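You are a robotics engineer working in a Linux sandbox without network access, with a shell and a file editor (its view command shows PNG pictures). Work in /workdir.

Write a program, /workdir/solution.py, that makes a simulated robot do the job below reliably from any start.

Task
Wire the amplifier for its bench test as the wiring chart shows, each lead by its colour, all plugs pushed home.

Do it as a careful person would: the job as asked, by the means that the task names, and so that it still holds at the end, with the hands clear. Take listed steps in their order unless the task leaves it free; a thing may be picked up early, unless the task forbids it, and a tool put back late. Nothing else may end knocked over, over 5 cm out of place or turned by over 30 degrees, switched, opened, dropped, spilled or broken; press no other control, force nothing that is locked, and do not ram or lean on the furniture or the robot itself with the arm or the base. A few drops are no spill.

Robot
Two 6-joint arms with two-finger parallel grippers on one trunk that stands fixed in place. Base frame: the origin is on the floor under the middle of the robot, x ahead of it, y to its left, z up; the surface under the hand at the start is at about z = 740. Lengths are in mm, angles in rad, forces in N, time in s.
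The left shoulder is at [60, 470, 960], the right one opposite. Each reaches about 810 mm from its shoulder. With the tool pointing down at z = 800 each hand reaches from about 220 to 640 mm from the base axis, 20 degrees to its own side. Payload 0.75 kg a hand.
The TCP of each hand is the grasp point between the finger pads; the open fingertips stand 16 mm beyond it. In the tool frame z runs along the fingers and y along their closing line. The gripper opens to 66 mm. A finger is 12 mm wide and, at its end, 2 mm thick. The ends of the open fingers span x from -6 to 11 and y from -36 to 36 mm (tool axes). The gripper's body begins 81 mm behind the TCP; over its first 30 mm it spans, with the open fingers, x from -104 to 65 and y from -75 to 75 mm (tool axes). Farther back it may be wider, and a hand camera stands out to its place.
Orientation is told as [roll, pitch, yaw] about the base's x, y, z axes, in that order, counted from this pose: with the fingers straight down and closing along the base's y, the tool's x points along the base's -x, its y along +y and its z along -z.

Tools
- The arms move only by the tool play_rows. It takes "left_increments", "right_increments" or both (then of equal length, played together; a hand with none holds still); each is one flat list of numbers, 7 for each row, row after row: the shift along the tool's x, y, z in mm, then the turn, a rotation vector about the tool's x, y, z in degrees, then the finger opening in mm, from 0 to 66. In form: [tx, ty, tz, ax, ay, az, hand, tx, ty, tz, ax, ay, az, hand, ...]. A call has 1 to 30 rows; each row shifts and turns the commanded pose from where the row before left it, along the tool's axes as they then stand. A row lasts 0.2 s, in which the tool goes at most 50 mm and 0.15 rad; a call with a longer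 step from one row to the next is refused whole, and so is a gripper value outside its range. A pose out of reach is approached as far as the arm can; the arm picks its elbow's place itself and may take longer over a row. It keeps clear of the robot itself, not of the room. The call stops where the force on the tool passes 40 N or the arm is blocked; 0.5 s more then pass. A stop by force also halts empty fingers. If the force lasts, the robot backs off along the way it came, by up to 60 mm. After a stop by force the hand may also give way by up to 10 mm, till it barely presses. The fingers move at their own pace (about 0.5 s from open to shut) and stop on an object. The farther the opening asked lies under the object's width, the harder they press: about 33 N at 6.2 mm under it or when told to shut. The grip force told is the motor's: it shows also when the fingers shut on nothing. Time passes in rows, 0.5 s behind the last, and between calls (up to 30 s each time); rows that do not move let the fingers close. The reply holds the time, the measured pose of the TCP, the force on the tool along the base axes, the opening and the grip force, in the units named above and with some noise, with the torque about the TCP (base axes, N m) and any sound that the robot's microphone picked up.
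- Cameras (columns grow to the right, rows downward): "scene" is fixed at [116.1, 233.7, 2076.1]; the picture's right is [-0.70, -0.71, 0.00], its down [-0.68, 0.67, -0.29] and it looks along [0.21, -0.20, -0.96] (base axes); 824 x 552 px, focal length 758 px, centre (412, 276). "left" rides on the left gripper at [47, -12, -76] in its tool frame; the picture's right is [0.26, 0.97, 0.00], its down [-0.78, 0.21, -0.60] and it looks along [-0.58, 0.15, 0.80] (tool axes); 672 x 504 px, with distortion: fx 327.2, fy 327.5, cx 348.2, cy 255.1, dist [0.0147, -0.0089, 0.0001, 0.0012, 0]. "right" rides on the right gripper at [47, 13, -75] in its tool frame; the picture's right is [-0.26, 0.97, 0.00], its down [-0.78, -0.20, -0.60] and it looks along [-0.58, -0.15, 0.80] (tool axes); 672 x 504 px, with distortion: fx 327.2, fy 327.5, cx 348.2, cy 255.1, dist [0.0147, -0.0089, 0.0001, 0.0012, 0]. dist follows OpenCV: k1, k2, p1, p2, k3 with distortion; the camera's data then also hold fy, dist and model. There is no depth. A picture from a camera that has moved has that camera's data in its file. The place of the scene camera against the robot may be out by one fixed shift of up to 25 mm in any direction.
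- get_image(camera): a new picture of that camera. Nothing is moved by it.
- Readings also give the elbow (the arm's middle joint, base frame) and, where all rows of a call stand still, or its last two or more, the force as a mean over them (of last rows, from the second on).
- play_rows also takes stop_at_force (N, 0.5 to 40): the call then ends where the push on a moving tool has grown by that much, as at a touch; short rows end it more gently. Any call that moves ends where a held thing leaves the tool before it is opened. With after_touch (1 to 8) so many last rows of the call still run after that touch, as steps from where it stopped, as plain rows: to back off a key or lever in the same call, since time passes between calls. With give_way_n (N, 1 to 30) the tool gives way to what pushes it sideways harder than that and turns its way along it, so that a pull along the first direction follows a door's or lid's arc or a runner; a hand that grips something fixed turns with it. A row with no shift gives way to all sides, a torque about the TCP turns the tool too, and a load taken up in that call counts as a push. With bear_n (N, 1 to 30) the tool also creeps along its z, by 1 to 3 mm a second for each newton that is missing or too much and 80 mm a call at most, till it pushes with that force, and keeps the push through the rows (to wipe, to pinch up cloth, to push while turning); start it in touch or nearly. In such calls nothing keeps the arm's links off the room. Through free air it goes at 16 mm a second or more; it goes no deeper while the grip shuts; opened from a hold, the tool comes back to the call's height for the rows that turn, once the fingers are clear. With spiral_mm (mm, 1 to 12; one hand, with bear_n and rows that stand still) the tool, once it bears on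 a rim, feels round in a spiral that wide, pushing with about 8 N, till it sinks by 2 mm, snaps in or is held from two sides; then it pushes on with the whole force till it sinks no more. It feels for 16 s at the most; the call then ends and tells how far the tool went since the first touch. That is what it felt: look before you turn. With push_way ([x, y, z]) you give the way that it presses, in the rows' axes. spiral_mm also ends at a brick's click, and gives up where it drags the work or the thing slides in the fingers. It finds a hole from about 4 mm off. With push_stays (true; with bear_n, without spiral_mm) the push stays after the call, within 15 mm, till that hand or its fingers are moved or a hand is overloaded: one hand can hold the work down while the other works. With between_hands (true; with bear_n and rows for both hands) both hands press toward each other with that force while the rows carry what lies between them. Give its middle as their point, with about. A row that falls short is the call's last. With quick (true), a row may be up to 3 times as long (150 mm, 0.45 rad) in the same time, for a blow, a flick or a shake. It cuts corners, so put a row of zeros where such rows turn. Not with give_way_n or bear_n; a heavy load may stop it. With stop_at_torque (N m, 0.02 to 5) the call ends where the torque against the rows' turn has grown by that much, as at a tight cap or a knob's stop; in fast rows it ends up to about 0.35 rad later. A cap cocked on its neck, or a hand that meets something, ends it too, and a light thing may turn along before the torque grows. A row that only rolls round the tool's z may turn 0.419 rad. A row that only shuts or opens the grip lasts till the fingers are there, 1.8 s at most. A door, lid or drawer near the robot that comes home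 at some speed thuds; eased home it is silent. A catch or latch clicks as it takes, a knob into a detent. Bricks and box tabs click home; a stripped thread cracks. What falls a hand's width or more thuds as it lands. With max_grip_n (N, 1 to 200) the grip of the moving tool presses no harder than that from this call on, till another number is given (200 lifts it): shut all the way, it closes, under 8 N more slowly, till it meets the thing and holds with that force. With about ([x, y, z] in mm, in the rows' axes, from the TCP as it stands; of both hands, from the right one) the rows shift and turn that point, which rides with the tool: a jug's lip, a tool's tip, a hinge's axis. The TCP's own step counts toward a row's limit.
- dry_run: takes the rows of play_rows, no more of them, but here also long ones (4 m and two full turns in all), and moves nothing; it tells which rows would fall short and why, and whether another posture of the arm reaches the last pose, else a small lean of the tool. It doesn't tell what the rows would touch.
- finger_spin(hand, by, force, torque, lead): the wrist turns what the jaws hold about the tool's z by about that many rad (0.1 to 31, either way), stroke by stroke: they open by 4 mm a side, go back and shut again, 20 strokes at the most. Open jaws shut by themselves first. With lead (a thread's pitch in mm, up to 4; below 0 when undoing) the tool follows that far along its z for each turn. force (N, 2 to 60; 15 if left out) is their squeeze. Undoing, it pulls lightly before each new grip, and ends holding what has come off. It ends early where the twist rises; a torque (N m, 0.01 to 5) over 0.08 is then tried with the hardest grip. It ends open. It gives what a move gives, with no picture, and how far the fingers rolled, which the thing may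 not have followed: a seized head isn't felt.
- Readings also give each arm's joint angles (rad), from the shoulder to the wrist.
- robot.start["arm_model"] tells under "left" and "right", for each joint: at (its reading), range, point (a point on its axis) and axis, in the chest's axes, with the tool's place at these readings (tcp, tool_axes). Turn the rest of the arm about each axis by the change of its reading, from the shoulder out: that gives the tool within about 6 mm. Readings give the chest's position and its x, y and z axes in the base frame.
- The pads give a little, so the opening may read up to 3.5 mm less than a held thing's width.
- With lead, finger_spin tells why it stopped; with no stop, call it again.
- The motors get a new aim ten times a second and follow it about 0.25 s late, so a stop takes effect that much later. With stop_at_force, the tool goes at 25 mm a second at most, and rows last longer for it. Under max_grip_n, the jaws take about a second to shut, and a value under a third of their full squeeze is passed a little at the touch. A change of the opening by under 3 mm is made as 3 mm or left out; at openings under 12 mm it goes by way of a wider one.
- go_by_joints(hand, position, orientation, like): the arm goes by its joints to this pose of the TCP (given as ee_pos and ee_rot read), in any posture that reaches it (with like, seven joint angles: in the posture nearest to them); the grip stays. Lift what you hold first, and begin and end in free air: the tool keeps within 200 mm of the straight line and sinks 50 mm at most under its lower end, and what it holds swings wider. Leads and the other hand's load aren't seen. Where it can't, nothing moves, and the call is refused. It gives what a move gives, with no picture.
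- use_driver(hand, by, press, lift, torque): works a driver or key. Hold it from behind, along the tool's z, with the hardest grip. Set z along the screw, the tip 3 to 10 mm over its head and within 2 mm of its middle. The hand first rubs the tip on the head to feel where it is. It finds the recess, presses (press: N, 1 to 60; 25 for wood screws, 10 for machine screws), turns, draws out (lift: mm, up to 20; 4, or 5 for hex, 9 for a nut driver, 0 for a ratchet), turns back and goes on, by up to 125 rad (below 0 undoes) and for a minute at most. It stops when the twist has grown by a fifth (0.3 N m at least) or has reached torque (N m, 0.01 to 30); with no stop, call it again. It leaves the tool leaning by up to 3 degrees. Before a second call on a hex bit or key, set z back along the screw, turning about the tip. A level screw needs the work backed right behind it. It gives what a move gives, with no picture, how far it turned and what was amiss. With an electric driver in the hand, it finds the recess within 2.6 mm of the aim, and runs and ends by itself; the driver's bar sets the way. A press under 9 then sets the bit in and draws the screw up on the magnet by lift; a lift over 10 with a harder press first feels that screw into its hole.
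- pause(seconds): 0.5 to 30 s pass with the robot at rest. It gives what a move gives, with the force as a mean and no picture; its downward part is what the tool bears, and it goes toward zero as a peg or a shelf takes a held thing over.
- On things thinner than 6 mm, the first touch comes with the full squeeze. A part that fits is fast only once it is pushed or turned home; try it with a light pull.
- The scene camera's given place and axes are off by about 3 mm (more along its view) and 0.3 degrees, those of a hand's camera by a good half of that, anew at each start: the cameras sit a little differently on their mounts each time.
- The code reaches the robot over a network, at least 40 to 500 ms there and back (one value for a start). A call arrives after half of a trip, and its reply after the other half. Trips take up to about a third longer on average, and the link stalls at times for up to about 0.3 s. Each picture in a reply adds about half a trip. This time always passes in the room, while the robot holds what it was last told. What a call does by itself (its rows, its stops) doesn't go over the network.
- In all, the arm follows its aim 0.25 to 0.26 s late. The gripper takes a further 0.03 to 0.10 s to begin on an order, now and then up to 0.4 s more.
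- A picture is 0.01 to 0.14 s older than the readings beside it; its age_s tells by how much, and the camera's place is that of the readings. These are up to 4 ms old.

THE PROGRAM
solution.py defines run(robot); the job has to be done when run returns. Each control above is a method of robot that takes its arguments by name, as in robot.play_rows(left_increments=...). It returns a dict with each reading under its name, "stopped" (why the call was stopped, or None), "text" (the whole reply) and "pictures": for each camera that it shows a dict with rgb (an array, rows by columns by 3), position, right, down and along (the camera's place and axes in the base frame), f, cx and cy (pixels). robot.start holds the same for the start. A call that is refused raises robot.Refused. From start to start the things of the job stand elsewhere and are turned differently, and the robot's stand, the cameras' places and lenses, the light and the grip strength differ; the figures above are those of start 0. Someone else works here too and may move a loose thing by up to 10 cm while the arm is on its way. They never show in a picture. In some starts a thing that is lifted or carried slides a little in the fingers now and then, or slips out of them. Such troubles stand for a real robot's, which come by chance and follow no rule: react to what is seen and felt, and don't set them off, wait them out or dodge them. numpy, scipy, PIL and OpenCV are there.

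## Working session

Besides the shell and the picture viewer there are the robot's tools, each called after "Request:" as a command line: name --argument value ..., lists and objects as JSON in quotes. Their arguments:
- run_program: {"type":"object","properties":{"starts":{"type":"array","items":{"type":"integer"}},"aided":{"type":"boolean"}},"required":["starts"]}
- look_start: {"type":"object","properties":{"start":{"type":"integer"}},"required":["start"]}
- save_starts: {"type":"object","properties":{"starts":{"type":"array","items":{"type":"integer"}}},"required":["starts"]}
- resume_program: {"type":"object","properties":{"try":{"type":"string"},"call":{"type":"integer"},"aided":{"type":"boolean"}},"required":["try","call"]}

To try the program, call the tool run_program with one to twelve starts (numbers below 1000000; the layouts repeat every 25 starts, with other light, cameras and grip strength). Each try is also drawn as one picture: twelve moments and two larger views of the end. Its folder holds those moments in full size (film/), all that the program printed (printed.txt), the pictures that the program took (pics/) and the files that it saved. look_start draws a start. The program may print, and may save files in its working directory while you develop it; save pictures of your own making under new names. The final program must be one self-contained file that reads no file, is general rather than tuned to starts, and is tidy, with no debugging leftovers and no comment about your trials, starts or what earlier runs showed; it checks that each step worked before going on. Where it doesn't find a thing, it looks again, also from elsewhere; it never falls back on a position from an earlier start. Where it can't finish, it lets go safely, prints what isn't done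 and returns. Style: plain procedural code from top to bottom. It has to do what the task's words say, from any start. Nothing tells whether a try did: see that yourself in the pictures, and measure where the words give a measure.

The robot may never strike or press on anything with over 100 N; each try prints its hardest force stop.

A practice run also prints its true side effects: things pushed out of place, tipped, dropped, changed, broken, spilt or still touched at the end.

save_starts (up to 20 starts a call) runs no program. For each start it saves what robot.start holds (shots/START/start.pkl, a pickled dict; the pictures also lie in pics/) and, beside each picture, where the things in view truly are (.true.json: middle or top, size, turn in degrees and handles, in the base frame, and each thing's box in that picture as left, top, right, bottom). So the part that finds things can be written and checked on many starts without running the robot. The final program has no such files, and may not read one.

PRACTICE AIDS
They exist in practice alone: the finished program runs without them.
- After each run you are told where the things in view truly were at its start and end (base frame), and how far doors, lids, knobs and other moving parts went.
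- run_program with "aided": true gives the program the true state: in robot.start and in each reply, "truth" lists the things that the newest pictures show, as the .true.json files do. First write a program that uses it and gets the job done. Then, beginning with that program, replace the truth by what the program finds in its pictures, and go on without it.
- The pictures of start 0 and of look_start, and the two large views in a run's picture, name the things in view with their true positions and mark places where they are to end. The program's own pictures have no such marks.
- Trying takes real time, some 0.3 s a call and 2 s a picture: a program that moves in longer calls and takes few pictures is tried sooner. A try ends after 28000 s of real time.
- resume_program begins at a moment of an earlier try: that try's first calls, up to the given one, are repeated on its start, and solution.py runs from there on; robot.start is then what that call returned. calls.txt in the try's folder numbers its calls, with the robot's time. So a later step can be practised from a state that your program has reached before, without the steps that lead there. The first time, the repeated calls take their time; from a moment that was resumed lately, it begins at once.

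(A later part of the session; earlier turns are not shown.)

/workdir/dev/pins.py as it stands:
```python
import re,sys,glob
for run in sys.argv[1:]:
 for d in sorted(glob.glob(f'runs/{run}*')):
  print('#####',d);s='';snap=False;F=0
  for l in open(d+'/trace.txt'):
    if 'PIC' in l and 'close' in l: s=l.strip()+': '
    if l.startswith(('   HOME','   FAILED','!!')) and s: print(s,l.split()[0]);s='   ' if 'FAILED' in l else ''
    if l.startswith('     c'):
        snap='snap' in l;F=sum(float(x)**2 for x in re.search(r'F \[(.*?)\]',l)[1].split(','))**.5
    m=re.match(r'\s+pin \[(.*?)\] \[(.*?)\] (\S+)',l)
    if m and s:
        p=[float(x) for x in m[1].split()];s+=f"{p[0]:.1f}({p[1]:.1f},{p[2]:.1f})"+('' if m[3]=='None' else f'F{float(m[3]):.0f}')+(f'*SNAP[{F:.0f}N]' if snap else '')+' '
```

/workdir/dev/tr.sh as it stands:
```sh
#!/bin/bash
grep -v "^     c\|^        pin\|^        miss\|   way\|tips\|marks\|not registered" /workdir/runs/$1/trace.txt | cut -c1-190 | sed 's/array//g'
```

Request:
run_program --starts '[4,5,6,7,8,9,10,11,13,14,15,16]'

```text
start 4: the program ran to its end; ended at 864 s after 517 calls; force stops 0; side effects: none; picture: runs/014_start4/film.png
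truly, at the start (base frame, mm): red lead middle [514.0, -1.0, 743.0]; red plug middle [519.0, -140.0, 746.0], turned -4.0 degrees; red plug middle [482.0, -131.0, 746.0], turned 157.0 degrees; blue lead middle [412.0, 75.0, 744.0]; blue plug middle [414.0, -65.0, 746.0], turned 166.0 degrees; blue plug middle [377.0, -58.0, 746.0], turned 165.0 degrees; yellow lead middle [371.0, 144.0, 743.0]; yellow plug middle [324.0, 19.0, 746.0], turned 143.0 degrees; yellow plug middle [289.0, 27.0, 746.0], turned 0.0 degrees; green lead middle [515.0, -416.0, 743.0]; green plug middle [500.0, -269.0, 747.0], turned 27.0 degrees; green plug middle [465.0, -283.0, 747.0], turned -166.0 degrees; black lead middle [300.0, -442.0, 743.0]; black plug middle [367.0, -324.0, 746.0], turned -12.0 degrees; black plug middle [332.0, -310.0, 746.0], turned 148.0 degrees
truly, at the end (base frame, mm): red lead middle [505.0, 115.0, 758.0]; red plug middle [540.0, 19.0, 778.0], turned -89.0 degrees; red plug middle [541.0, 210.0, 778.0], turned -90.0 degrees; blue lead middle [475.0, 24.0, 770.0]; blue plug middle [541.0, -84.0, 778.0], turned -95.0 degrees; blue plug middle [541.0, 159.0, 778.0], turned 94.0 degrees; yellow lead middle [479.0, -28.0, 782.0]; yellow plug middle [541.0, -136.0, 778.0], turned 82.0 degrees; yellow plug middle [541.0, 110.0, 778.0], turned 106.0 degrees; green lead middle [421.0, -268.0, 755.0]; green plug middle [549.0, -188.0, 778.0], turned 97.0 degrees; green plug middle [548.0, -340.0, 778.0], turned -92.0 degrees; black lead middle [415.0, -344.0, 757.0]; black plug middle [538.0, -445.0, 777.0], turned -86.0 degrees; black plug middle [539.0, -240.0, 777.0], turned -82.0 degrees; finger link middle [368.0, -685.0, 778.0], turned 90.0 degrees
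the black plug isn't where it was
All ten plugs are home.

start 5: the program ran to its end; ended at 784 s after 545 calls; force stops 0; side effects: none; picture: runs/014_start5/film.png
truly, at the start (base frame, mm): red lead middle [492.0, 173.0, 743.0]; red plug middle [517.0, 38.0, 746.0], turned 12.0 degrees; red plug middle [479.0, 36.0, 746.0], turned 11.0 degrees; blue lead middle [475.0, 82.0, 743.0]; blue plug middle [517.0, -49.0, 746.0], turned 180.0 degrees; blue plug middle [479.0, -56.0, 746.0], turned 19.0 degrees; yellow lead middle [366.0, 183.0, 743.0]; yellow plug middle [321.0, 53.0, 746.0], turned -17.0 degrees; yellow plug middle [287.0, 70.0, 746.0], turned -17.0 degrees; green lead middle [525.0, -328.0, 743.0]; green plug middle [505.0, -181.0, 747.0], turned 37.0 degrees; green plug middle [473.0, -201.0, 747.0], turned -155.0 degrees; black lead middle [395.0, -440.0, 743.0]; black plug middle [406.0, -305.0, 746.0], turned 13.0 degrees; black plug middle [368.0, -307.0, 746.0], turned 173.0 degrees; wiring chart middle [761.0, -141.0, 891.0], turned -88.0 degrees
truly, at the end (base frame, mm): red lead middle [416.0, 115.0, 756.0]; red plug middle [541.0, 210.0, 778.0], turned 164.0 degrees; red plug middle [541.0, 20.0, 778.0], turned 90.0 degrees; blue lead middle [446.0, 38.0, 760.0]; blue plug middle [541.0, -84.0, 778.0], turned -88.0 degrees; blue plug middle [541.0, 160.0, 778.0], turned 91.0 degrees; yellow lead middle [439.0, -13.0, 759.0]; yellow plug middle [541.0, -137.0, 778.0], turned -86.0 degrees; yellow plug middle [541.0, 110.0, 778.0], turned 94.0 degrees; green lead middle [429.0, -285.0, 756.0]; green plug middle [548.0, -188.0, 778.0], turned 54.0 degrees; green plug middle [549.0, -340.0, 778.0], turned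 -88.0 degrees; black lead middle [416.0, -346.0, 757.0]; black plug middle [538.0, -445.0, 777.0], turned -86.0 degrees; black plug middle [538.0, -241.0, 778.0], turned -96.0 degrees; finger link middle [368.0, -685.0, 778.0], turned 90.0 degrees
the black plug isn't where it was
All ten plugs are home.

start 6: the program ran to its end; ended at 689 s after 495 calls; force stops 0; side effects: none; picture: runs/014_start6/film.png
truly, at the start (base frame, mm): red lead middle [448.0, 137.0, 743.0]; red plug middle [508.0, 12.0, 746.0], turned 28.0 degrees; red plug middle [471.0, 1.0, 746.0], turned 173.0 degrees; blue lead middle [474.0, -52.0, 743.0]; blue plug middle [500.0, -179.0, 746.0], turned 134.0 degrees; blue plug middle [469.0, -156.0, 746.0], turned -28.0 degrees; yellow lead middle [390.0, -97.0, 743.0]; yellow plug middle [428.0, -230.0, 746.0], turned 18.0 degrees; yellow plug middle [391.0, -235.0, 746.0], turned 18.0 degrees; green lead middle [515.0, -447.0, 743.0]; green plug middle [514.0, -300.0, 747.0], turned 14.0 degrees; green plug middle [477.0, -306.0, 747.0], turned -179.0 degrees; black lead middle [433.0, -442.0, 743.0]; black plug middle [377.0, -318.0, 746.0], turned 42.0 degrees; black plug middle [345.0, -339.0, 746.0], turned -157.0 degrees
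truly, at the end (base frame, mm): red lead middle [436.0, 94.0, 759.0]; red plug middle [541.0, 160.0, 778.0], turned 94.0 degrees; red plug middle [541.0, -30.0, 778.0], turned 89.0 degrees; blue lead middle [490.0, 1.0, 757.0]; blue plug middle [541.0, -134.0, 778.0], turned -94.0 degrees; blue plug middle [541.0, 110.0, 778.0], turned 80.0 degrees; yellow lead middle [445.0, -61.0, 763.0]; yellow plug middle [540.0, -186.0, 778.0], turned -34.0 degrees; yellow plug middle [541.0, 59.0, 778.0], turned -89.0 degrees; green lead middle [425.0, -316.0, 755.0]; green plug middle [549.0, -238.0, 778.0], turned -112.0 degrees; green plug middle [549.0, -390.0, 778.0], turned -91.0 degrees; black lead middle [448.0, -419.0, 771.0]; black plug middle [538.0, -495.0, 777.0], turned 78.0 degrees; black plug middle [539.0, -290.0, 778.0], turned 94.0 degrees; finger link middle [368.0, -735.0, 778.0], turned 90.0 degrees
the black plug isn't where it was
All ten plugs are home.

start 7: the program ran to its end; ended at 683 s after 491 calls; force stops 0; side effects: none; picture: runs/014_start7/film.png
truly, at the start (base frame, mm): red lead middle [513.0, -50.0, 743.0]; red plug middle [483.0, -186.0, 746.0], turned -24.0 degrees; red plug middle [451.0, -165.0, 746.0], turned 137.0 degrees; blue lead middle [368.0, 157.0, 743.0]; blue plug middle [383.0, 20.0, 746.0], turned 169.0 degrees; blue plug middle [345.0, 21.0, 746.0], turned 8.0 degrees; yellow lead middle [286.0, 37.0, 743.0]; yellow plug middle [335.0, -92.0, 746.0], turned 23.0 degrees; yellow plug middle [298.0, -101.0, 746.0], turned 23.0 degrees; green lead middle [465.0, -446.0, 743.0]; green plug middle [524.0, -313.0, 747.0], turned -10.0 degrees; green plug middle [488.0, -302.0, 747.0],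 turned 157.0 degrees; black lead middle [306.0, -378.0, 743.0]; black plug middle [346.0, -248.0, 746.0], turned 0.0 degrees; black plug middle [309.0, -242.0, 746.0], turned 160.0 degrees; wiring chart middle [755.0, -213.0, 891.0], turned -93.0 degrees
truly, at the end (base frame, mm): red lead middle [503.0, 114.0, 756.0]; red plug middle [541.0, 20.0, 778.0], turned 88.0 degrees; red plug middle [541.0, 210.0, 778.0], turned -91.0 degrees; blue lead middle [437.0, 69.0, 766.0]; blue plug middle [541.0, 160.0, 778.0], turned 96.0 degrees; blue plug middle [541.0, -84.0, 778.0], turned -93.0 degrees; yellow lead middle [437.0, -11.0, 762.0]; yellow plug middle [541.0, -136.0, 778.0], turned 161.0 degrees; yellow plug middle [540.0, 110.0, 778.0], turned 87.0 degrees; green lead middle [423.0, -269.0, 754.0]; green plug middle [549.0, -188.0, 778.0], turned 75.0 degrees; green plug middle [549.0, -340.0, 778.0], turned -90.0 degrees; black lead middle [416.0, -344.0, 759.0]; black plug middle [539.0, -445.0, 778.0], turned -93.0 degrees; black plug middle [539.0, -240.0, 778.0], turned -98.0 degrees; finger link middle [369.0, -685.0, 778.0], turned 90.0 degrees
the green plug can't be reached
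All ten plugs are home.

start 8: the program ran to its end; ended at 621 s after 496 calls; force stops 0; side effects: none; picture: runs/014_start8/film.png
truly, at the start (base frame, mm): red lead middle [519.0, 102.0, 743.0]; red plug middle [546.0, -33.0, 746.0], turned 13.0 degrees; red plug middle [508.0, -35.0, 746.0], turned 174.0 degrees; blue lead middle [360.0, -30.0, 743.0]; blue plug middle [432.0, -148.0, 746.0], turned -166.0 degrees; blue plug middle [397.0, -164.0, 746.0], turned 33.0 degrees; yellow lead middle [296.0, 134.0, 743.0]; yellow plug middle [298.0, -5.0, 746.0], turned 3.0 degrees; yellow plug middle [261.0, 0.0, 746.0], turned 3.0 degrees; green lead middle [476.0, -390.0, 743.0]; green plug middle [527.0, -253.0, 747.0], turned -6.0 degrees; green plug middle [490.0, -245.0, 747.0], turned 161.0 degrees; black lead middle [301.0, -287.0, 743.0]; black plug middle [317.0, -152.0, 746.0], turned 11.0 degrees; black plug middle [279.0, -153.0, 746.0], turned 171.0 degrees
truly, at the end (base frame, mm): red lead middle [496.0, 163.0, 756.0]; red plug middle [541.0, 20.0, 778.0], turned 88.0 degrees; red plug middle [541.0, 210.0, 778.0], turned 100.0 degrees; blue lead middle [474.0, 71.0, 763.0]; blue plug middle [541.0, -85.0, 778.0], turned -89.0 degrees; blue plug middle [540.0, 160.0, 778.0], turned 86.0 degrees; yellow lead middle [421.0, -12.0, 758.0]; yellow plug middle [541.0, 110.0, 778.0], turned 90.0 degrees; yellow plug middle [541.0, -136.0, 778.0], turned -89.0 degrees; green lead middle [421.0, -266.0, 755.0]; green plug middle [549.0, -188.0, 778.0], turned 100.0 degrees; green plug middle [549.0, -340.0, 778.0], turned -87.0 degrees; black lead middle [415.0, -343.0, 757.0]; black plug middle [537.0, -445.0, 777.0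], turned -85.0 degrees; black plug middle [538.0, -240.0, 778.0], turned -85.0 degrees; finger link middle [368.0, -685.0, 778.0], turned 90.0 degrees
the fingers didn't close on the red plug alone
All ten plugs are home.

start 9: the program ran to its end; ended at 661 s after 478 calls; force stops 0; side effects: none; picture: runs/014_start9/film.png
truly, at the start (base frame, mm): red lead middle [437.0, 119.0, 743.0]; red plug middle [427.0, -19.0, 746.0], turned -2.0 degrees; red plug middle [389.0, -11.0, 746.0], turned 158.0 degrees; blue lead middle [332.0, 87.0, 743.0]; blue plug middle [345.0, -50.0, 746.0], turned 168.0 degrees; blue plug middle [307.0, -49.0, 746.0], turned 7.0 degrees; yellow lead middle [282.0, 197.0, 743.0]; yellow plug middle [268.0, 59.0, 746.0], turned -4.0 degrees; yellow plug middle [231.0, 68.0, 746.0], turned -4.0 degrees; green lead middle [352.0, -289.0, 743.0]; green plug middle [406.0, -153.0, 747.0], turned -8.0 degrees; green plug middle [369.0, -144.0, 747.0], turned 160.0 degrees; black lead middle [251.0, -387.0, 743.0]; black plug middle [346.0, -289.0, 746.0], turned -26.0 degrees; black plug middle [316.0, -267.0, 746.0], turned 134.0 degrees
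truly, at the end (base frame, mm): red lead middle [448.0, 198.0, 756.0]; red plug middle [491.0, 70.0, 778.0], turned 87.0 degrees; red plug middle [491.0, 260.0, 778.0], turned -92.0 degrees; blue lead middle [394.0, 90.0, 758.0]; blue plug middle [491.0, -33.0, 778.0], turned 89.0 degrees; blue plug middle [490.0, 210.0, 778.0], turned -94.0 degrees; yellow lead middle [372.0, 38.0, 758.0]; yellow plug middle [491.0, 160.0, 778.0], turned 101.0 degrees; yellow plug middle [491.0, -86.0, 778.0], turned 134.0 degrees; green lead middle [361.0, -218.0, 755.0]; green plug middle [499.0, -290.0, 778.0], turned -87.0 degrees; green plug middle [499.0, -138.0, 778.0], turned 86.0 degrees; black lead middle [366.0, -296.0, 756.0]; black plug middle [489.0, -395.0, 778.0], turned -90.0 degrees; black plug middle [488.0, -190.0, 778.0], turned -86.0 degrees; finger link middle [319.0, -635.0, 778.0], turned 90.0 degrees
something is in the fingers' way at the yellow plug
All ten plugs are home.

start 10: the program ran to its end; ended at 594 s after 480 calls; force stops 0; side effects: none; picture: runs/014_start10/film.png
truly, at the start (base frame, mm): red lead middle [534.0, 159.0, 743.0]; red plug middle [534.0, 18.0, 746.0], turned 140.0 degrees; red plug middle [503.0, 39.0, 746.0], turned 137.0 degrees; blue lead middle [377.0, 191.0, 743.0]; blue plug middle [417.0, 58.0, 746.0], turned 179.0 degrees; blue plug middle [379.0, 52.0, 746.0], turned 18.0 degrees; yellow lead middle [311.0, 47.0, 743.0]; yellow plug middle [368.0, -79.0, 746.0], turned 26.0 degrees; yellow plug middle [332.0, -89.0, 746.0], turned 26.0 degrees; green lead middle [510.0, -301.0, 743.0]; green plug middle [520.0, -156.0, 747.0], turned 10.0 degrees; green plug middle [482.0,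 -158.0, 747.0], turned 177.0 degrees; black lead middle [423.0, -351.0, 743.0]; black plug middle [371.0, -225.0, 746.0], turned 40.0 degrees; black plug middle [339.0, -244.0, 746.0], turned -160.0 degrees
truly, at the end (base frame, mm): red lead middle [434.0, 114.0, 758.0]; red plug middle [540.0, 20.0, 778.0], turned 90.0 degrees; red plug middle [541.0, 210.0, 778.0], turned -94.0 degrees; blue lead middle [422.0, 37.0, 756.0]; blue plug middle [541.0, 160.0, 778.0], turned -177.0 degrees; blue plug middle [541.0, -84.0, 778.0], turned -89.0 degrees; yellow lead middle [439.0, -13.0, 762.0]; yellow plug middle [541.0, -136.0, 778.0], turned -82.0 degrees; yellow plug middle [541.0, 110.0, 778.0], turned 90.0 degrees; green lead middle [467.0, -311.0, 756.0]; green plug middle [548.0, -188.0, 778.0], turned 143.0 degrees; green plug middle [549.0, -340.0, 778.0], turned -92.0 degrees; black lead middle [422.0, -357.0, 757.0]; black plug middle [539.0, -445.0, 778.0], turned -90.0 degrees; black plug middle [538.0, -240.0, 777.0], turned -62.0 degrees; finger link middle [368.0, -685.0, 778.0], turned 90.0 degrees
All ten plugs are home.

start 11: the program ran to its end; ended at 686 s after 454 calls; force stops 0; side effects: none; picture: runs/014_start11/film.png
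truly, at the start (base frame, mm): red lead middle [517.0, 189.0, 743.0]; red plug middle [526.0, 52.0, 746.0], turned 6.0 degrees; red plug middle [488.0, 55.0, 746.0], turned 166.0 degrees; blue lead middle [412.0, 107.0, 743.0]; blue plug middle [429.0, -30.0, 746.0], turned 169.0 degrees; blue plug middle [391.0, -29.0, 746.0], turned 8.0 degrees; yellow lead middle [280.0, 143.0, 743.0]; yellow plug middle [326.0, 13.0, 746.0], turned 21.0 degrees; yellow plug middle [289.0, 6.0, 746.0], turned 21.0 degrees; green lead middle [506.0, -326.0, 743.0]; green plug middle [462.0, -185.0, 747.0], turned 41.0 degrees; green plug middle [430.0, -206.0, 747.0], turned -153.0 degrees; black lead middle [397.0, -241.0, 743.0]; black plug middle [438.0, -109.0, 746.0], turned 15.0 degrees; black plug middle [401.0, -113.0, 746.0], turned 177.0 degrees
truly, at the end (base frame, mm): red lead middle [427.0, 114.0, 757.0]; red plug middle [540.0, 20.0, 778.0], turned 90.0 degrees; red plug middle [541.0, 210.0, 778.0], turned 92.0 degrees; blue lead middle [439.0, 37.0, 759.0]; blue plug middle [541.0, -84.0, 778.0], turned -94.0 degrees; blue plug middle [541.0, 160.0, 778.0], turned -161.0 degrees; yellow lead middle [421.0, -12.0, 758.0]; yellow plug middle [541.0, 110.0, 778.0], turned 90.0 degrees; yellow plug middle [541.0, -136.0, 778.0], turned -95.0 degrees; green lead middle [430.0, -302.0, 755.0]; green plug middle [549.0, -188.0, 778.0], turned 92.0 degrees; green plug middle [549.0, -340.0, 778.0], turned -90.0 degrees; black lead middle [422.0, -326.0, 755.0]; black plug middle [539.0, -445.0, 778.0], turned -89.0 degrees; black plug middle [538.0, -240.0, 777.0], turned -47.0 degrees; finger link middle [368.0, -685.0, 778.0], turned 90.0 degrees
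the black plug isn't where it was
All ten plugs are home.

start 13: the program ran to its end; ended at 730 s after 502 calls; force stops 0; side effects: none; picture: runs/014_start13/film.png
truly, at the start (base frame, mm): red lead middle [482.0, 172.0, 743.0]; red plug middle [482.0, 34.0, 746.0], turned 2.0 degrees; red plug middle [444.0, 39.0, 746.0], turned 162.0 degrees; blue lead middle [342.0, 184.0, 743.0]; blue plug middle [400.0, 58.0, 746.0], turned -173.0 degrees; blue plug middle [364.0, 47.0, 746.0], turned 26.0 degrees; yellow lead middle [256.0, 44.0, 742.0]; yellow plug middle [350.0, -56.0, 746.0], turned -153.0 degrees; yellow plug middle [319.0, -78.0, 746.0], turned -153.0 degrees; green lead middle [520.0, -286.0, 744.0]; green plug middle [508.0, -140.0, 747.0], turned 32.0 degrees; green plug middle [474.0, -156.0, 747.0], turned -161.0 degrees; black lead middle [408.0, -291.0, 743.0]; black plug middle [390.0, -156.0, 746.0], turned 25.0 degrees; black plug middle [354.0, -166.0, 746.0], turned -175.0 degrees
truly, at the end (base frame, mm): red lead middle [471.0, 140.0, 765.0]; red plug middle [541.0, 20.0, 778.0], turned 89.0 degrees; red plug middle [541.0, 210.0, 778.0], turned -92.0 degrees; blue lead middle [420.0, 37.0, 760.0]; blue plug middle [541.0, 160.0, 778.0], turned -126.0 degrees; blue plug middle [540.0, -84.0, 778.0], turned -90.0 degrees; yellow lead middle [421.0, -12.0, 759.0]; yellow plug middle [541.0, 110.0, 778.0], turned -126.0 degrees; yellow plug middle [539.0, -137.0, 778.0], turned -89.0 degrees; green lead middle [449.0, -307.0, 755.0]; green plug middle [548.0, -188.0, 778.0], turned 52.0 degrees; green plug middle [549.0, -340.0, 778.0], turned -88.0 degrees; black lead middle [421.0, -354.0, 755.0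]; black plug middle [538.0, -445.0, 778.0], turned -84.0 degrees; black plug middle [539.0, -240.0, 777.0], turned -63.0 degrees; finger link middle [368.0, -685.0, 778.0], turned 90.0 degrees
All ten plugs are home.

start 14: the program ran to its end; ended at 647 s after 500 calls; force stops 0; side effects: none; picture: runs/014_start14/film.png
truly, at the start (base frame, mm): red lead middle [513.0, 153.0, 744.0]; red plug middle [494.0, 15.0, 746.0], turned 143.0 degrees; red plug middle [460.0, 31.0, 746.0], turned 145.0 degrees; blue lead middle [476.0, 76.0, 743.0]; blue plug middle [437.0, -56.0, 746.0], turned 146.0 degrees; blue plug middle [402.0, -41.0, 746.0], turned -15.0 degrees; yellow lead middle [284.0, 150.0, 743.0]; yellow plug middle [319.0, 16.0, 746.0], turned 17.0 degrees; yellow plug middle [281.0, 12.0, 746.0], turned 17.0 degrees; green lead middle [397.0, -352.0, 743.0]; green plug middle [424.0, -208.0, 747.0], turned 3.0 degrees; green plug middle [386.0, -206.0, 747.0], turned 171.0 degrees; black lead middle [291.0, -345.0, 743.0]; black plug middle [313.0, -211.0, 746.0], turned 9.0 degrees; black plug middle [275.0, -211.0, 746.0], turned 168.0 degrees; wiring chart middle [774.0, -125.0, 891.0], turned -91.0 degrees
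truly, at the end (base frame, mm): red lead middle [501.0, 148.0, 758.0]; red plug middle [540.0, 210.0, 778.0], turned 89.0 degrees; red plug middle [541.0, 20.0, 778.0], turned 89.0 degrees; blue lead middle [495.0, 73.0, 756.0]; blue plug middle [541.0, -84.0, 778.0], turned -97.0 degrees; blue plug middle [541.0, 160.0, 778.0], turned -91.0 degrees; yellow lead middle [421.0, -12.0, 758.0]; yellow plug middle [541.0, 110.0, 778.0], turned 90.0 degrees; yellow plug middle [541.0, -136.0, 778.0], turned -94.0 degrees; green lead middle [411.0, -266.0, 756.0]; green plug middle [549.0, -340.0, 778.0], turned -88.0 degrees; green plug middle [549.0, -188.0, 778.0], turned -128.0 degrees; black lead middle [415.0, -345.0, 757.0]; black plug middle [539.0, -445.0, 777.0], turned -84.0 degrees; black plug middle [538.0, -240.0, 778.0], turned -84.0 degrees; finger link middle [369.0, -685.0, 778.0], turned 90.0 degrees
All ten plugs are home.

start 15: the program ran to its end; ended at 1179 s after 756 calls; force stops 0; side effects: none; picture: runs/014_start15/film.png
truly, at the start (base frame, mm): red lead middle [480.0, 2.0, 743.0]; red plug middle [539.0, -121.0, 746.0], turned 31.0 degrees; red plug middle [504.0, -135.0, 746.0], turned -168.0 degrees; blue lead middle [420.0, 185.0, 743.0]; blue plug middle [428.0, 47.0, 746.0], turned 166.0 degrees; blue plug middle [390.0, 50.0, 746.0], turned 5.0 degrees; yellow lead middle [304.0, 85.0, 743.0]; yellow plug middle [306.0, -53.0, 746.0], turned 3.0 degrees; yellow plug middle [268.0, -48.0, 746.0], turned 3.0 degrees; green lead middle [478.0, -451.0, 743.0]; green plug middle [524.0, -313.0, 747.0], turned -4.0 degrees; green plug middle [487.0, -305.0, 747.0], turned 163.0 degrees; black lead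 middle [335.0, -238.0, 743.0]; black plug middle [425.0, -135.0, 746.0], turned -23.0 degrees; black plug middle [393.0, -115.0, 746.0], turned 137.0 degrees
truly, at the end (base frame, mm): red lead middle [521.0, 107.0, 748.0]; red plug middle [541.0, -115.0, 746.0], turned -168.0 degrees; red plug middle [541.0, 210.0, 778.0], turned -92.0 degrees; blue lead middle [435.0, 47.0, 758.0]; blue plug middle [541.0, -84.0, 778.0], turned -92.0 degrees; blue plug middle [541.0, 160.0, 778.0], turned -112.0 degrees; yellow lead middle [439.0, -12.0, 759.0]; yellow plug middle [541.0, -136.0, 778.0], turned -153.0 degrees; yellow plug middle [541.0, 110.0, 778.0], turned 92.0 degrees; green lead middle [429.0, -404.0, 749.0]; green plug middle [533.0, -316.0, 747.0], turned 142.0 degrees; green plug middle [548.0, -340.0, 778.0], turned -87.0 degrees; black lead middle [415.0, -343.0, 757.0]; black plug middle [539.0, -445.0, 778.0], turned 59.0 degrees; black plug middle [538.0, -240.0, 778.0], turned -85.0 degrees; finger link middle [368.0, -685.0, 778.0], turned 90.0 degrees
the fingers didn't close on the green plug alone
the green plug can't be reached
the green plug can't be reached
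the green plug can't be reached
the green plug can't be reached
the green plug can't be reached
the green plug can't be reached
something is in the fingers' way at the blue plug
the fingers didn't close on the red plug alone
no loose red plug is in sight
no loose red plug is in sight
no loose red plug is in sight
no loose red plug is in sight
no loose red plug is in sight
no loose red plug is in sight
no loose red plug is in sight
no loose red plug is in sight
no loose red plug is in sight
no loose red plug is in sight
no loose red plug is in sight
no loose red plug is in sight
the green plug can't be reached
the green plug can't be reached
the green plug can't be reached
the green plug can't be reached
the green plug can't be reached
the green plug can't be reached
Not done: red in CH1, green in TRIG

start 16: the program ran to its end; ended at 804 s after 523 calls; force stops 0; side effects: none; picture: runs/014_start16/film.png
truly, at the start (base frame, mm): red lead middle [502.0, 85.0, 743.0]; red plug middle [486.0, -51.0, 746.0], turned -4.0 degrees; red plug middle [448.0, -41.0, 746.0], turned 3.0 degrees; blue lead middle [494.0, -35.0, 743.0]; blue plug middle [491.0, -165.0, 746.0], turned 152.0 degrees; blue plug middle [450.0, -173.0, 746.0], turned 165.0 degrees; yellow lead middle [377.0, 47.0, 743.0]; yellow plug middle [315.0, -76.0, 746.0], turned -25.0 degrees; yellow plug middle [283.0, -54.0, 746.0], turned -25.0 degrees; green lead middle [484.0, -406.0, 743.0]; green plug middle [494.0, -260.0, 747.0], turned 10.0 degrees; green plug middle [457.0, -262.0, 747.0], turned 177.0 degrees; black lead middle [302.0, -406.0, 743.0]; black plug middle [389.0, -300.0, 746.0], turned -21.0 degrees; black plug middle [356.0, -281.0, 746.0],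 turned 138.0 degrees
truly, at the end (base frame, mm): red lead middle [504.0, 117.0, 756.0]; red plug middle [541.0, 210.0, 778.0], turned 93.0 degrees; red plug middle [540.0, 20.0, 778.0], turned 90.0 degrees; blue lead middle [498.0, 65.0, 760.0]; blue plug middle [541.0, -85.0, 778.0], turned -89.0 degrees; blue plug middle [541.0, 160.0, 778.0], turned -96.0 degrees; yellow lead middle [446.0, -13.0, 760.0]; yellow plug middle [541.0, -136.0, 778.0], turned 131.0 degrees; yellow plug middle [540.0, 109.0, 778.0], turned -101.0 degrees; green lead middle [424.0, -269.0, 757.0]; green plug middle [549.0, -188.0, 778.0], turned 96.0 degrees; green plug middle [548.0, -340.0, 778.0], turned -88.0 degrees; black lead middle [416.0, -337.0, 757.0]; black plug middle [538.0, -445.0, 778.0], turned -98.0 degrees; black plug middle [539.0, -240.0, 778.0], turned -85.0 degrees; finger link middle [368.0, -685.0, 778.0], turned 90.0 degrees
All ten plugs are home.
```

```bash
cd /workdir; ls runs/014_start13; dev/tr.sh 014_start13 | grep -n "in socket\|HOME\|FAIL\|!!" ; python3 dev/pins.py 014_start13 | grep "close REF" ; dev/tr.sh 014_start15 | grep -v "   held\|   roll\|   socket" | head -220
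```

```text
calls.txt
film
film.png
log.pkl
pics
printed.txt
solution.py
trace.txt
58:   HOME battery OUT
75:   HOME DC
104:   HOME trigger OUT
133:   HOME TRIG
150:   HOME tester A
179:   HOME CH1
196:   HOME tester B
231:   HOME CH3
248:   HOME tester REF
265:   HOME REF
267:   in socket tester REF [ 0.7  0.  -0.1] agree 0.68
268:   in socket tester B [ 1.1 -0.5 -0.1] agree 0.73
269:   in socket tester A [ 0.2 -0.7 -0.8] agree 0.98
271:   in socket CH3 [-1.1 -0.2  0. ] agree 0.96
272:   in socket CH1 [-0.1  0.2 -0.5] agree 1.00
274:   in socket TRIG [-0.4 -0.3 -0.2] agree 0.98
275:   in socket DC [-0.4 -0.2  0.1] agree 0.99
276:   in socket REF [-0.9 -0.5 -0.7] agree 0.95
278:   in socket battery OUT [ 0.5  0.3 -0.1] agree 0.96
279:   in socket trigger OUT [ 0.4 -0.2 -0.9] agree 0.99
PIC 81 close REF: -10.6(0.1,-0.8) -6.6(-0.0,-0.2) -4.1(-0.6,-0.4) -1.4(-1.0,0.1) 1.6(-1.1,0.1)F2 3.4(0.2,-0.2)F2 4.4(0.3,-0.3)F2 5.5(0.4,-0.4)F6 7.8(0.4,-0.2)F9 9.0(0.5,-0.4)F9 9.2(0.5,-0.4)F9 9.5(0.5,-0.5)F12 10.1(0.6,-0.7)F16 13.3(0.7,-0.5)F19*SNAP[22N] 13.4(0.5,-0.2)F2  HOME
   PIC 0 survey
   title 0.5466987 [  0. 270.  41.]
   PIC 1 survey
   title 0.8026526 [  0. 270.  41.]
   PIC 2 survey
   PIC 3 survey
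   PIC 4 survey
   PIC 5 survey
   PIC 6 survey
   title 0.88557345 [ 0.  0. 54.]
   PIC 7 survey
   PIC 8 survey
   PIC 9 survey
   PIC 10 survey
   PIC 11 survey
   PIC 12 scan
   found red [([ 504.8, -136.3,  745.2,  -67.4])]
   found blue []
   found yellow [([308.2, -52. , 743.9, -97.7])]
   found green [([ 523. , -327.3,  746.2,   77.3]), ([ 486. , -320.2,  745.7,   78. ])]
   found black []
   PIC 13 scan
   found red [([ 503.2, -137.7,  745.4,  -67.9])]
   found blue []
   found yellow []
   found green [([ 485.1, -321.1,  744.6,   78.2]), ([ 521.9, -327.8,  745.4,   78.4])]
   found black [([ 425.3, -139.1,  744.2,   56.3]), ([ 393.1, -118.4,  745. ,   56.8])]
   PIC 14 scan
   found red []
   found blue [([393.3,  48.8, 744.5, -94.5]), ([430.7,  45.4, 745.1, -94.3])]
   found yellow [([308.1, -53.5, 743.8, -97.6]), ([270.3, -48.3, 743.8, -97.4])]
   found green []
   found black []
   PIC 15 scan
   found red [([ 504.6, -137.9,  744.9,  -68.5])]
   found blue [([431.6,  44.4, 745.2, -94.6]), ([393.7,  48. , 745. , -95. ])]
   found yellow []
   found green []
   found black [([ 426.5, -139.7,  744.5,   56.9])]
== order ['trigger OUT', 'TRIG', 'battery OUT', 'DC', 'tester B', 'CH3', 'tester A', 'CH1', 'tester REF', 'REF']
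   PIC 16 scan
   found green [([ 522. , -328.5,  745.5,   78.7]), ([ 484.9, -321.8,  745.1,   78.4])]
== direct green trigger OUT 1.78 ('right', {'tilt': 20, 'along': 16, 'roll': -10, 'flip': 0, 'height': 1.0, 'opening': 22.64}, 'crowd 0.00')
   PIC 17 hover green
   hover [1.9 2.5 1.8 5.9 1.4 0.1]
   crowding 0.00 more 0.00
   off [-0.5 -0.  -1.1]
   PIC 18 near green
   near [ 0.1  0.2  0.2  2.4 -0.2  0. ] agree 1.00 [ 482.5 -319.3  747.1] [-1.4  1.1]
   off [-0.3  0.2 -1. ]
   PIC 19 held trigger OUT
   PIC 20 close trigger OUT
   HOME trigger OUT
   PIC 21 scan
   found green [([ 520.2, -328.2,  745.4,   61.8])]
== direct green TRIG inf False
== relay 4.95 ('right', {'tilt': 0, 'along': 8, 'roll': -32, 'flip': 0, 'height': 1.0, 'opening': 22.64}, ([ 420. , -300. ,  745.4,   61.8]), 'crowd 0.00')
   PIC 22 hover green
   hover [ 0.6  1.8  1.   8.9  1.4 -0.7]
   crowding 2.99 more 2.99
== direct green TRIG inf False
== relay 8.43 ('right', {'tilt': 0, 'along': 8, 'roll': -32, 'flip': 0, 'height': 1.0, 'opening': 22.64}, ([ 420. , -300. ,  746.6,   61.1]), 'crowd 2.99')
   PIC 23 hover green
   hover [ 0.4 -0.3 -0.3  0.3 -0.4  0.4]
   crowding 4.28 more 1.29
== direct green TRIG inf False
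== relay 9.44 ('right', {'tilt': 0, 'along': 8, 'roll': -32, 'flip': 0, 'height': 1.0, 'opening': 22.64}, ([ 420. , -300. ,  746.1,   61.4]), 'crowd 4.28')
   PIC 24 hover green
   hover [-0.3  0.1  0.2  0.7 -0.3  0.4]
   crowding 4.63 more 0.35
   off [-0.6 -0.3  0.9]
   PIC 25 near green
   near [ 0.   0.9  0.4 -1.4  0.8 -0.6] agree 0.99 [ 518.2 -326.3  746.9] [-1.5  1.9]
   off [-2.7 -1.7 -0.3]
!! setback the fingers didn't close on the green plug alone
   PIC 26 scan
   found green [([ 527.9, -330.7,  745.7,   57.3])]
== direct green TRIG inf False
== relay inf False
!! setback the green plug can't be reached
   PIC 27 scan
   found green [([ 526.1, -331.7,  745.4,   57.6])]
== direct green TRIG inf False
== relay inf False
!! setback the green plug can't be reached
   PIC 28 scan
   found green [([ 527.2, -331.1,  745. ,   57.8])]
== direct green TRIG inf False
== relay inf False
!! setback the green plug can't be reached
   PIC 29 scan
   found green [([ 526.9, -331.1,  745.4,   58.1])]
== direct green TRIG inf False
== relay inf False
!! setback the green plug can't be reached
   PIC 30 scan
   found green [([ 527.2, -331.5,  745.5,   57.6])]
== direct green TRIG inf False
== relay inf False
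!! setback the green plug can't be reached
   PIC 31 scan
   found green [([ 527.6, -331.4,  745. ,   57.7])]
== direct green TRIG inf False
== relay inf False
!! setback the green plug can't be reached
   PIC 32 scan
   found black [([ 426.2, -139.5,  744.3,   56.2]), ([ 394.2, -118.7,  744.9,   56.4])]
== direct black battery OUT 1.11 ('right', {'tilt': 15, 'along': 20, 'roll': 0, 'flip': 0, 'height': 1.0, 'opening': 23.54}, 'crowd 0.00')
   PIC 33 hover black
   hover [-0.2  1.7  1.2  3.   0.   0.4]
   crowding 0.00 more 0.00
   off [-0.2  0.2  0.9]
   PIC 34 near black
   near [ 0.1 -0.2 -0.1 -1.6  0.3 -0.1] agree 1.00 [ 425.  -138.8  745.4] [-1.1 -2.7]
   off [-1.6  0.3 -0.1]
   PIC 35 held battery OUT
   PIC 36 close battery OUT
   HOME battery OUT
   PIC 37 scan
   found black [([ 394.5, -118.8,  745.9,   68.5])]
== direct black DC 1.00 ('right', {'tilt': 20, 'along': 16, 'roll': 0, 'flip': 0, 'height': 1.0, 'opening': 23.54}, 'crowd 0.00')
   PIC 38 hover black
   hover [-1.1  0.9 -0.8  8.   1.5 -0.3]
   crowding 0.00 more 0.00
   off [ 1.7 -0.5  0.2]
   PIC 39 near black
   near [ 1.  -0.1  0.1 -1.  -0.3  0.2] agree 1.00 [ 393.7 -118.6  745.4] [-0.1 -1.6]
   off [-0.4  0.1  0. ]
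   PIC 40 held DC
   PIC 41 close DC
   HOME DC
   PIC 42 scan
   found blue [([432.1,  44.2, 744.8, -93.8]), ([394.4,  47.7, 744.3, -94.5])]
== direct blue tester B 0.80 ('left', {'tilt': 20, 'along': 16, 'roll': 0, 'flip': 0, 'height': 1.0, 'opening': 23.7}, 'crowd 0.00')
   PIC 43 hover blue
   hover [ 0.  -1.1  1.5 -6.1  0.4 -0.6]
   crowding 0.00 more 0.00
   off [-0.1  0.4  0.2]
   PIC 44 near blue
   near [-0.4 -0.   0.1 -0.2  1.2  0.2] agree 0.96 [393.3  48.2 746.2] [-2.   0.6]
   off [-0.7  0.2  0.6]
   PIC 45 held tester B
   PIC 46 close tester B
   HOME tester B
   PIC 47 scan
   found blue [([432. ,  44.3, 744.7, -93.7])]
== direct blue CH3 inf False
== relay 3.68 ('left', {'tilt': 20, 'along': 16, 'roll': 0, 'flip': 0, 'height': 1.0, 'opening': 23.7}, ([360. , -60. , 744.7, -63.7]), 'crowd 0.31')
   PIC 48 hover blue
   hover [-0.1 -0.9  1.2 -6.6  0.7 -1. ]
   crowding 2.58 more 2.26
== direct blue CH3 inf False
== relay 4.67 ('left', {'tilt': 20, 'along': 16, 'roll': 12, 'flip': 0, 'height': 1.0, 'opening': 20.7}, ([360. , -60. , 745.9, -64.7]), 'crowd 1.09')
   PIC 49 hover blue
   hover [-0.1 -0.4 -0.1  0.3  0.5  0.3]
   crowding 2.24 more 1.16
== direct blue CH3 inf False
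== relay 5.30 ('left', {'tilt': 20, 'along': 8, 'roll': 12, 'flip': 0, 'height': 1.0, 'opening': 20.7}, ([360. , -60. , 745.9, -64.3]), 'crowd 1.31')
   PIC 50 hover blue
   hover [-0.1  0.4  0.2  0.   0.4  0.2]
   crowding 1.65 more 0.34
   off [-0.7  0.5  1. ]
   PIC 51 near blue
   near [-0.4 -0.2  0.1 -1.4 -0.1 -0.2] agree 0.98 [431.   45.  746.4] [-2.1  0.1]
   off [-0.4  0.8  0.1]
   off [-0.7  0.4  0.2]
   PIC 52 scan
   found blue [([361.9, -55.4, 744.9, -95.8])]
== direct blue CH3 2.56 ('right', {'tilt': 15, 'along': 20, 'roll': 0, 'flip': 0, 'height': 1.0, 'opening': 23.7}, 'crowd 0.00')
   PIC 53 hover blue
   hover [-0.2 -1.6  2.3 -1.3 -0.4 -0.2]
   crowding 0.00 more 0.00
   off [ 1.  -0.  -0.7]
   PIC 54 near blue
   near [-0.8  0.2  0.6 -0.4  0.6 -0.1] agree 0.99 [360.7 -54.3 747.8] [-0.9 -1.3]
   off [ 0.9  1.4 -3.6]
   off [ 1.1  0.9 -3.5]
!! setback something is in the fingers' way at the blue plug
   PIC 55 scan
   found blue [([362. , -54.8, 745. , -95.8])]
== direct blue CH3 4.88 ('right', {'tilt': 20, 'along': 12, 'roll': 0, 'flip': 0, 'height': 1.0, 'opening': 23.7}, 'crowd 0.00')
== relay 3.57 ('right', {'tilt': -10, 'along': 8, 'roll': 0, 'flip': 0, 'height': 1.0, 'opening': 23.7}, ([ 360. , -150. ,  745. ,  -65.8]), 'crowd 0.00')
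   PIC 56 hover blue
   hover [ 0.8 -1.9  1.   1.3 -0.5 -0. ]
   crowding 0.00 more 0.00
   off [ 0.8  0.2 -0.1]
   PIC 57 near blue
   near [-0.7  0.1  0.2  0.5  0.4 -0.1] agree 0.99 [360.2 -54.7 746.2] [-0.8  1.2]
   off [ 1.  1. -1.]
   off [ 0.3 -0.5 -0.2]
   PIC 58 scan
   found blue [([ 364.6, -144.5,  745.2, -101.4])]
== direct blue CH3 1.64 ('right', {'tilt': 20, 'along': 16, 'roll': 0, 'flip': 0, 'height': 1.0, 'opening': 23.7}, 'crowd 0.00')
   PIC 59 hover blue
   hover [ 1.1 -1.5  2.4 -7.4 -0.4  0. ]
   crowding 0.00 more 0.00
   off [0.  3.9 0.1]
   PIC 60 near blue
   near [-0.5 -0.   0.1  0.2  1.  -0.2] agree 0.99 [ 362.8 -144.8  747.8] [-1.  -1.5]
   off [-1.1  1.5  1.7]
   PIC 61 held CH3
   PIC 62 close CH3
   HOME CH3
   PIC 63 scan
   found red [([ 502.8, -135.4,  746.2,  -69. ])]
   PIC 64 scan
   found red [([ 505.9, -138.8,  745.1,  -68.5])]
   PIC 65 scan
   found red [([ 503.5, -137. ,  744.9,  -69.2])]
== direct red tester A inf False
== relay 3.47 ('right', {'tilt': 10, 'along': 16, 'roll': 12, 'flip': 0, 'height': 1.0, 'opening': 20.7}, ([390. , -60. , 744.9, -69.2]), 'crowd 0.00')
   PIC 66 hover red
   hover [ 1.8 -0.5  1.  -7.2  1.7  0.7]
   crowding 0.00 more 0.00
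   off [-0.  -1.5  0.4]
   PIC 67 near red
   near [-0.4 -0.4  0.1 -0.4  1.2  0. ] agree 1.00 [ 502.7 -138.7  746.7] [-1.9 -0.5]
   off [-1.3 -0.4  0.4]
   off [-0.8 -0.3 -1. ]
   PIC 68 scan
```

View /workdir/runs/014_start15/film.png

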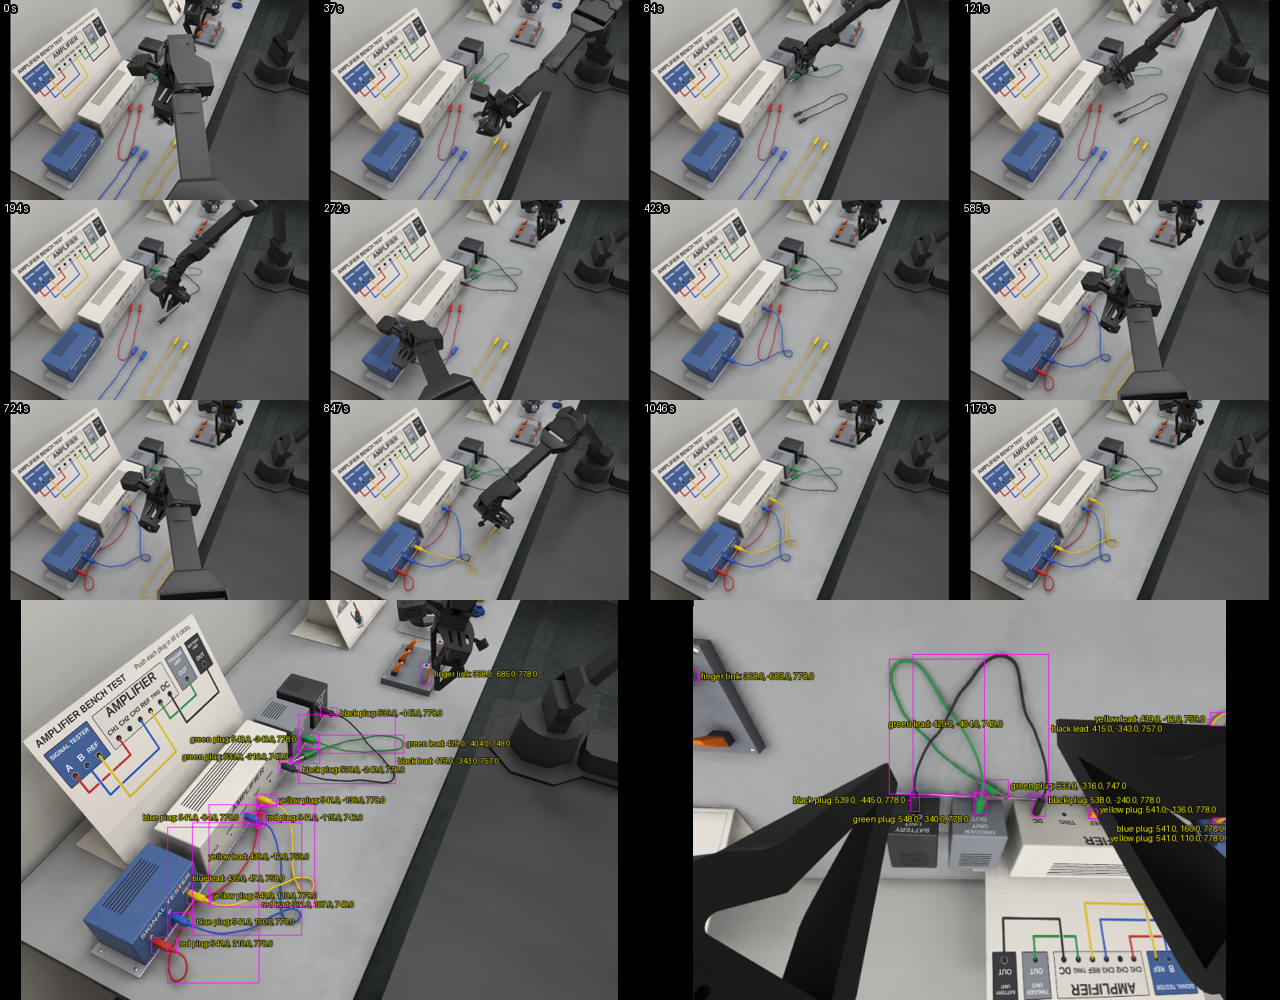

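```bash
cd /workdir && for s in 4 5 6 7 8 9 11; do echo "#### $s"; dev/tr.sh 014_start$s | grep -B9 -A4 '!! setback' | cut -c1-170; done; for d in runs/014*; do echo $d $(grep -c "== relay" $d/trace.txt) relayplans $(grep -c "PIC.*near" $d/trace.txt) picks $(grep -c FAILED $d/trace.txt) failed $(grep -c crossed $d/trace.txt) crossed $(grep -c PIC $d/trace.txt) pics; done
```

```text
#### 4
   PIC 56 scan
   found black [([ 334.6, -310.2,  746.3,   68.7]), ([ 370. , -324.1,  745.8,   69.5])]
== direct black battery OUT 2.09 ('right', {'tilt': 20, 'along': 20, 'roll': 10, 'flip': 0, 'height': 1.0, 'opening': 20.54}, 'crowd 0.48')
   PIC 57 hover black
   hover [ 0.2  0.5  0.4  3.8  0.7 -0.5]
   crowding 3.85 more 3.37
== direct black battery OUT 5.02 ('right', {'tilt': 25, 'along': 24, 'roll': 0, 'flip': 0, 'height': 1.0, 'opening': 23.54}, 'crowd 2.96')
== relay 3.72 ('right', {'tilt': 10, 'along': 8, 'roll': 22, 'flip': 0, 'height': 1.0, 'opening': 20.54}, ([ 390. , -360. ,  746.4,   68.9]), 'crowd 0.73')
   PIC 58 hover black
!! setback the black plug isn't where it was
   PIC 59 scan
   found black [([ 334.3, -309.8,  746.3,   67.8]), ([ 369.8, -323.8,  745.9,   68.5])]
== direct black battery OUT 2.55 ('right', {'tilt': 25, 'along': 24, 'roll': 10, 'flip': 0, 'height': 1.0, 'opening': 20.54}, 'crowd 0.07')
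   PIC 60 hover black
#### 5
   roll -20.0 0.6311032906788632
   PIC 20 close battery OUT
   held [-0.1 -0.1 -0.   0.  -0.   0.1] agree 0.61 first 0.61
   socket 0.73189884 [ 0.  -0.8  0.4]
   HOME battery OUT
   PIC 21 scan
   found black [([ 371.9, -311.4,  746.9,   81. ])]
== direct black DC 0.92 ('right', {'tilt': 25, 'along': 16, 'roll': 0, 'flip': 0, 'height': 1.0, 'opening': 23.54}, 'crowd 0.00')
   PIC 22 hover black
!! setback the black plug isn't where it was
   PIC 23 scan
   found black [([ 371.6, -312. ,  747.2,   81. ])]
== direct black DC 3.01 ('right', {'tilt': 20, 'along': 24, 'roll': 0, 'flip': 0, 'height': 1.0, 'opening': 23.54}, 'crowd 0.00')
== relay 2.72 ('right', {'tilt': -10, 'along': 16, 'roll': 0, 'flip': 0, 'height': 1.0, 'opening': 23.54}, ([ 420. , -330. ,  747.2,   81. ]), 'crowd 0.00')
#### 6
   roll 10.0 0.6854936307874606
   PIC 76 close battery OUT
   held [ 0.  -0.1  0.  -0.  -0.  -0. ] agree 0.67 first 0.67
   socket 0.82149315 [ 0.  -0.9 -0.1]
   HOME battery OUT
   PIC 77 scan
   found black [([ 333.2, -350.9,  744. ,  -51.9])]
== direct black DC 1.59 ('right', {'tilt': 25, 'along': 16, 'roll': 0, 'flip': 0, 'height': 1.0, 'opening': 23.54}, 'crowd 0.73')
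   PIC 78 hover black
!! setback the black plug isn't where it was
   PIC 79 scan
   found black [([ 332.6, -350.5,  746.4,  128. ])]
== direct black DC 2.85 ('right', {'tilt': 20, 'along': 24, 'roll': 0, 'flip': 0, 'height': 1.0, 'opening': 23.54}, 'crowd 0.00')
   PIC 80 hover black
#### 7
   roll -20.0 0.48764849938061494
   PIC 49 close trigger OUT
   held [-0.1 -0.1  0.   0.  -0.1 -0. ] agree 0.68 first 0.68
   socket 0.97011226 [ 0.  -0.5 -0.6]
   HOME trigger OUT
   PIC 50 scan
   found green [([ 519.5, -318.5,  746.5,   51.5])]
== direct green TRIG inf False
== relay inf False
!! setback the green plug can't be reached
   PIC 51 scan
   found green [([ 519. , -317.9,  747.1,   51.9])]
== direct green TRIG inf False
== relay 7.11 ('right', {'tilt': 10, 'along': 8, 'roll': -32, 'flip': 0, 'height': 4.5, 'opening': 22.64}, ([ 420. , -270. ,  747.1,   51.9]), 'crowd 0.00')
#### 8
== direct red CH1 inf False
== relay 7.23 ('left', {'tilt': 30, 'along': 16, 'roll': 32, 'flip': 0, 'height': 1.0, 'opening': 20.7}, ([420. ,  30. , 743.9, -44.2]), 'crowd 0.00')
   PIC 25 hover red
   hover [-0.4 -1.7  1.4 -8.1 -1.5 -0.8]
   crowding 0.00 more 0.00
   off [-1.6 -0.6 -0.2]
   PIC 26 near red
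   near [-0.5 -0.4  0.1  0.4  0.2  0.2] agree 0.97 [536.8 -28.8 744.8] [-0.2 -0.5]
   off [-0.1 -0.8 -0.9]
!! setback the fingers didn't close on the red plug alone
   PIC 27 scan
   found red [([541.1, -24.4, 743.5, -77.2])]
== direct red CH1 inf False
== relay 8.78 ('left', {'tilt': 20, 'along': 25, 'roll': 32, 'flip': 0, 'height': 1.0, 'opening': 20.7}, ([420. ,   0. , 743.5, -77.2]), 'crowd 0.00')
#### 9
== relay 2.70 ('left', {'tilt': 10, 'along': 16, 'roll': 0, 'flip': 0, 'height': 1.0, 'opening': 23.7}, ([270. , -30. , 745. , -71.3]), 'crowd 0.00')
   PIC 69 hover yellow
   hover [ 2.1  0.3  3.7 -0.5 -0.1 -0. ]
   crowding 0.00 more 0.00
   off [ 0.4 -0.6  0.1]
   PIC 70 near yellow
   near [-0.  -0.2  0.4  0.4  0.4  0. ] agree 0.87 [232.9  71.6 749.1] [-0.6  2.5]
   off [-0.6  0.1 -4.5]
   off [-0.9  0.3 -4.5]
!! setback something is in the fingers' way at the yellow plug
   PIC 71 scan
   found yellow [([ 234. ,   73.5,  745.1, -101.1])]
== direct yellow REF 4.66 ('left', {'tilt': 35, 'along': 24, 'roll': 0, 'flip': 0, 'height': 1.0, 'opening': 23.7}, 'crowd 0.00')
== relay 4.32 ('left', {'tilt': 0, 'along': 25, 'roll': 0, 'flip': 0, 'height': 1.0, 'opening': 23.7}, ([270. , -30. , 745.1, -71.1]), 'crowd 0.00')
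#### 11
   roll 0.0 0.44416068677595527
   PIC 26 close TRIG
   held [-0.1 -0.1 -0.  -0.  -0.   0. ] agree 0.78 first 0.78
   socket 0.97147125 [ 0.  -0.2 -0. ]
   HOME TRIG
   PIC 27 scan
   found black [([ 440.6, -107.6,  746.4,   95.7]), ([ 402.8, -112.2,  746.7,   96.5])]
== direct black battery OUT 0.85 ('right', {'tilt': 20, 'along': 16, 'roll': 0, 'flip': 0, 'height': 1.0, 'opening': 23.54}, 'crowd 0.00')
   PIC 28 hover black
!! setback the black plug isn't where it was
   PIC 29 scan
   found black [([ 439.8, -108.5,  746.4,   95.8]), ([ 402.2, -112.7,  746.3,   96.3])]
== direct black battery OUT 0.87 ('right', {'tilt': 20, 'along': 16, 'roll': 0, 'flip': 0, 'height': 1.0, 'opening': 23.54}, 'crowd 0.00')
   PIC 30 hover black
runs/014_start10 4 relayplans 14 picks 0 failed 0 crossed 83 pics
runs/014_start11 2 relayplans 12 picks 0 failed 0 crossed 79 pics
runs/014_start13 4 relayplans 14 picks 0 failed 0 crossed 86 pics
runs/014_start14 4 relayplans 14 picks 2 failed 1 crossed 82 pics
runs/014_start15 22 relayplans 15 picks 0 failed 0 crossed 206 pics
runs/014_start16 6 relayplans 16 picks 0 failed 1 crossed 88 pics
runs/014_start4 7 relayplans 15 picks 0 failed 2 crossed 95 pics
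runs/014_start5 10 relayplans 17 picks 0 failed 1 crossed 96 pics
runs/014_start6 5 relayplans 14 picks 0 failed 2 crossed 88 pics
runs/014_start7 6 relayplans 14 picks 0 failed 1 crossed 84 pics
runs/014_start8 5 relayplans 15 picks 0 failed 1 crossed 85 pics
runs/014_start9 3 relayplans 13 picks 0 failed 1 crossed 83 pics
```

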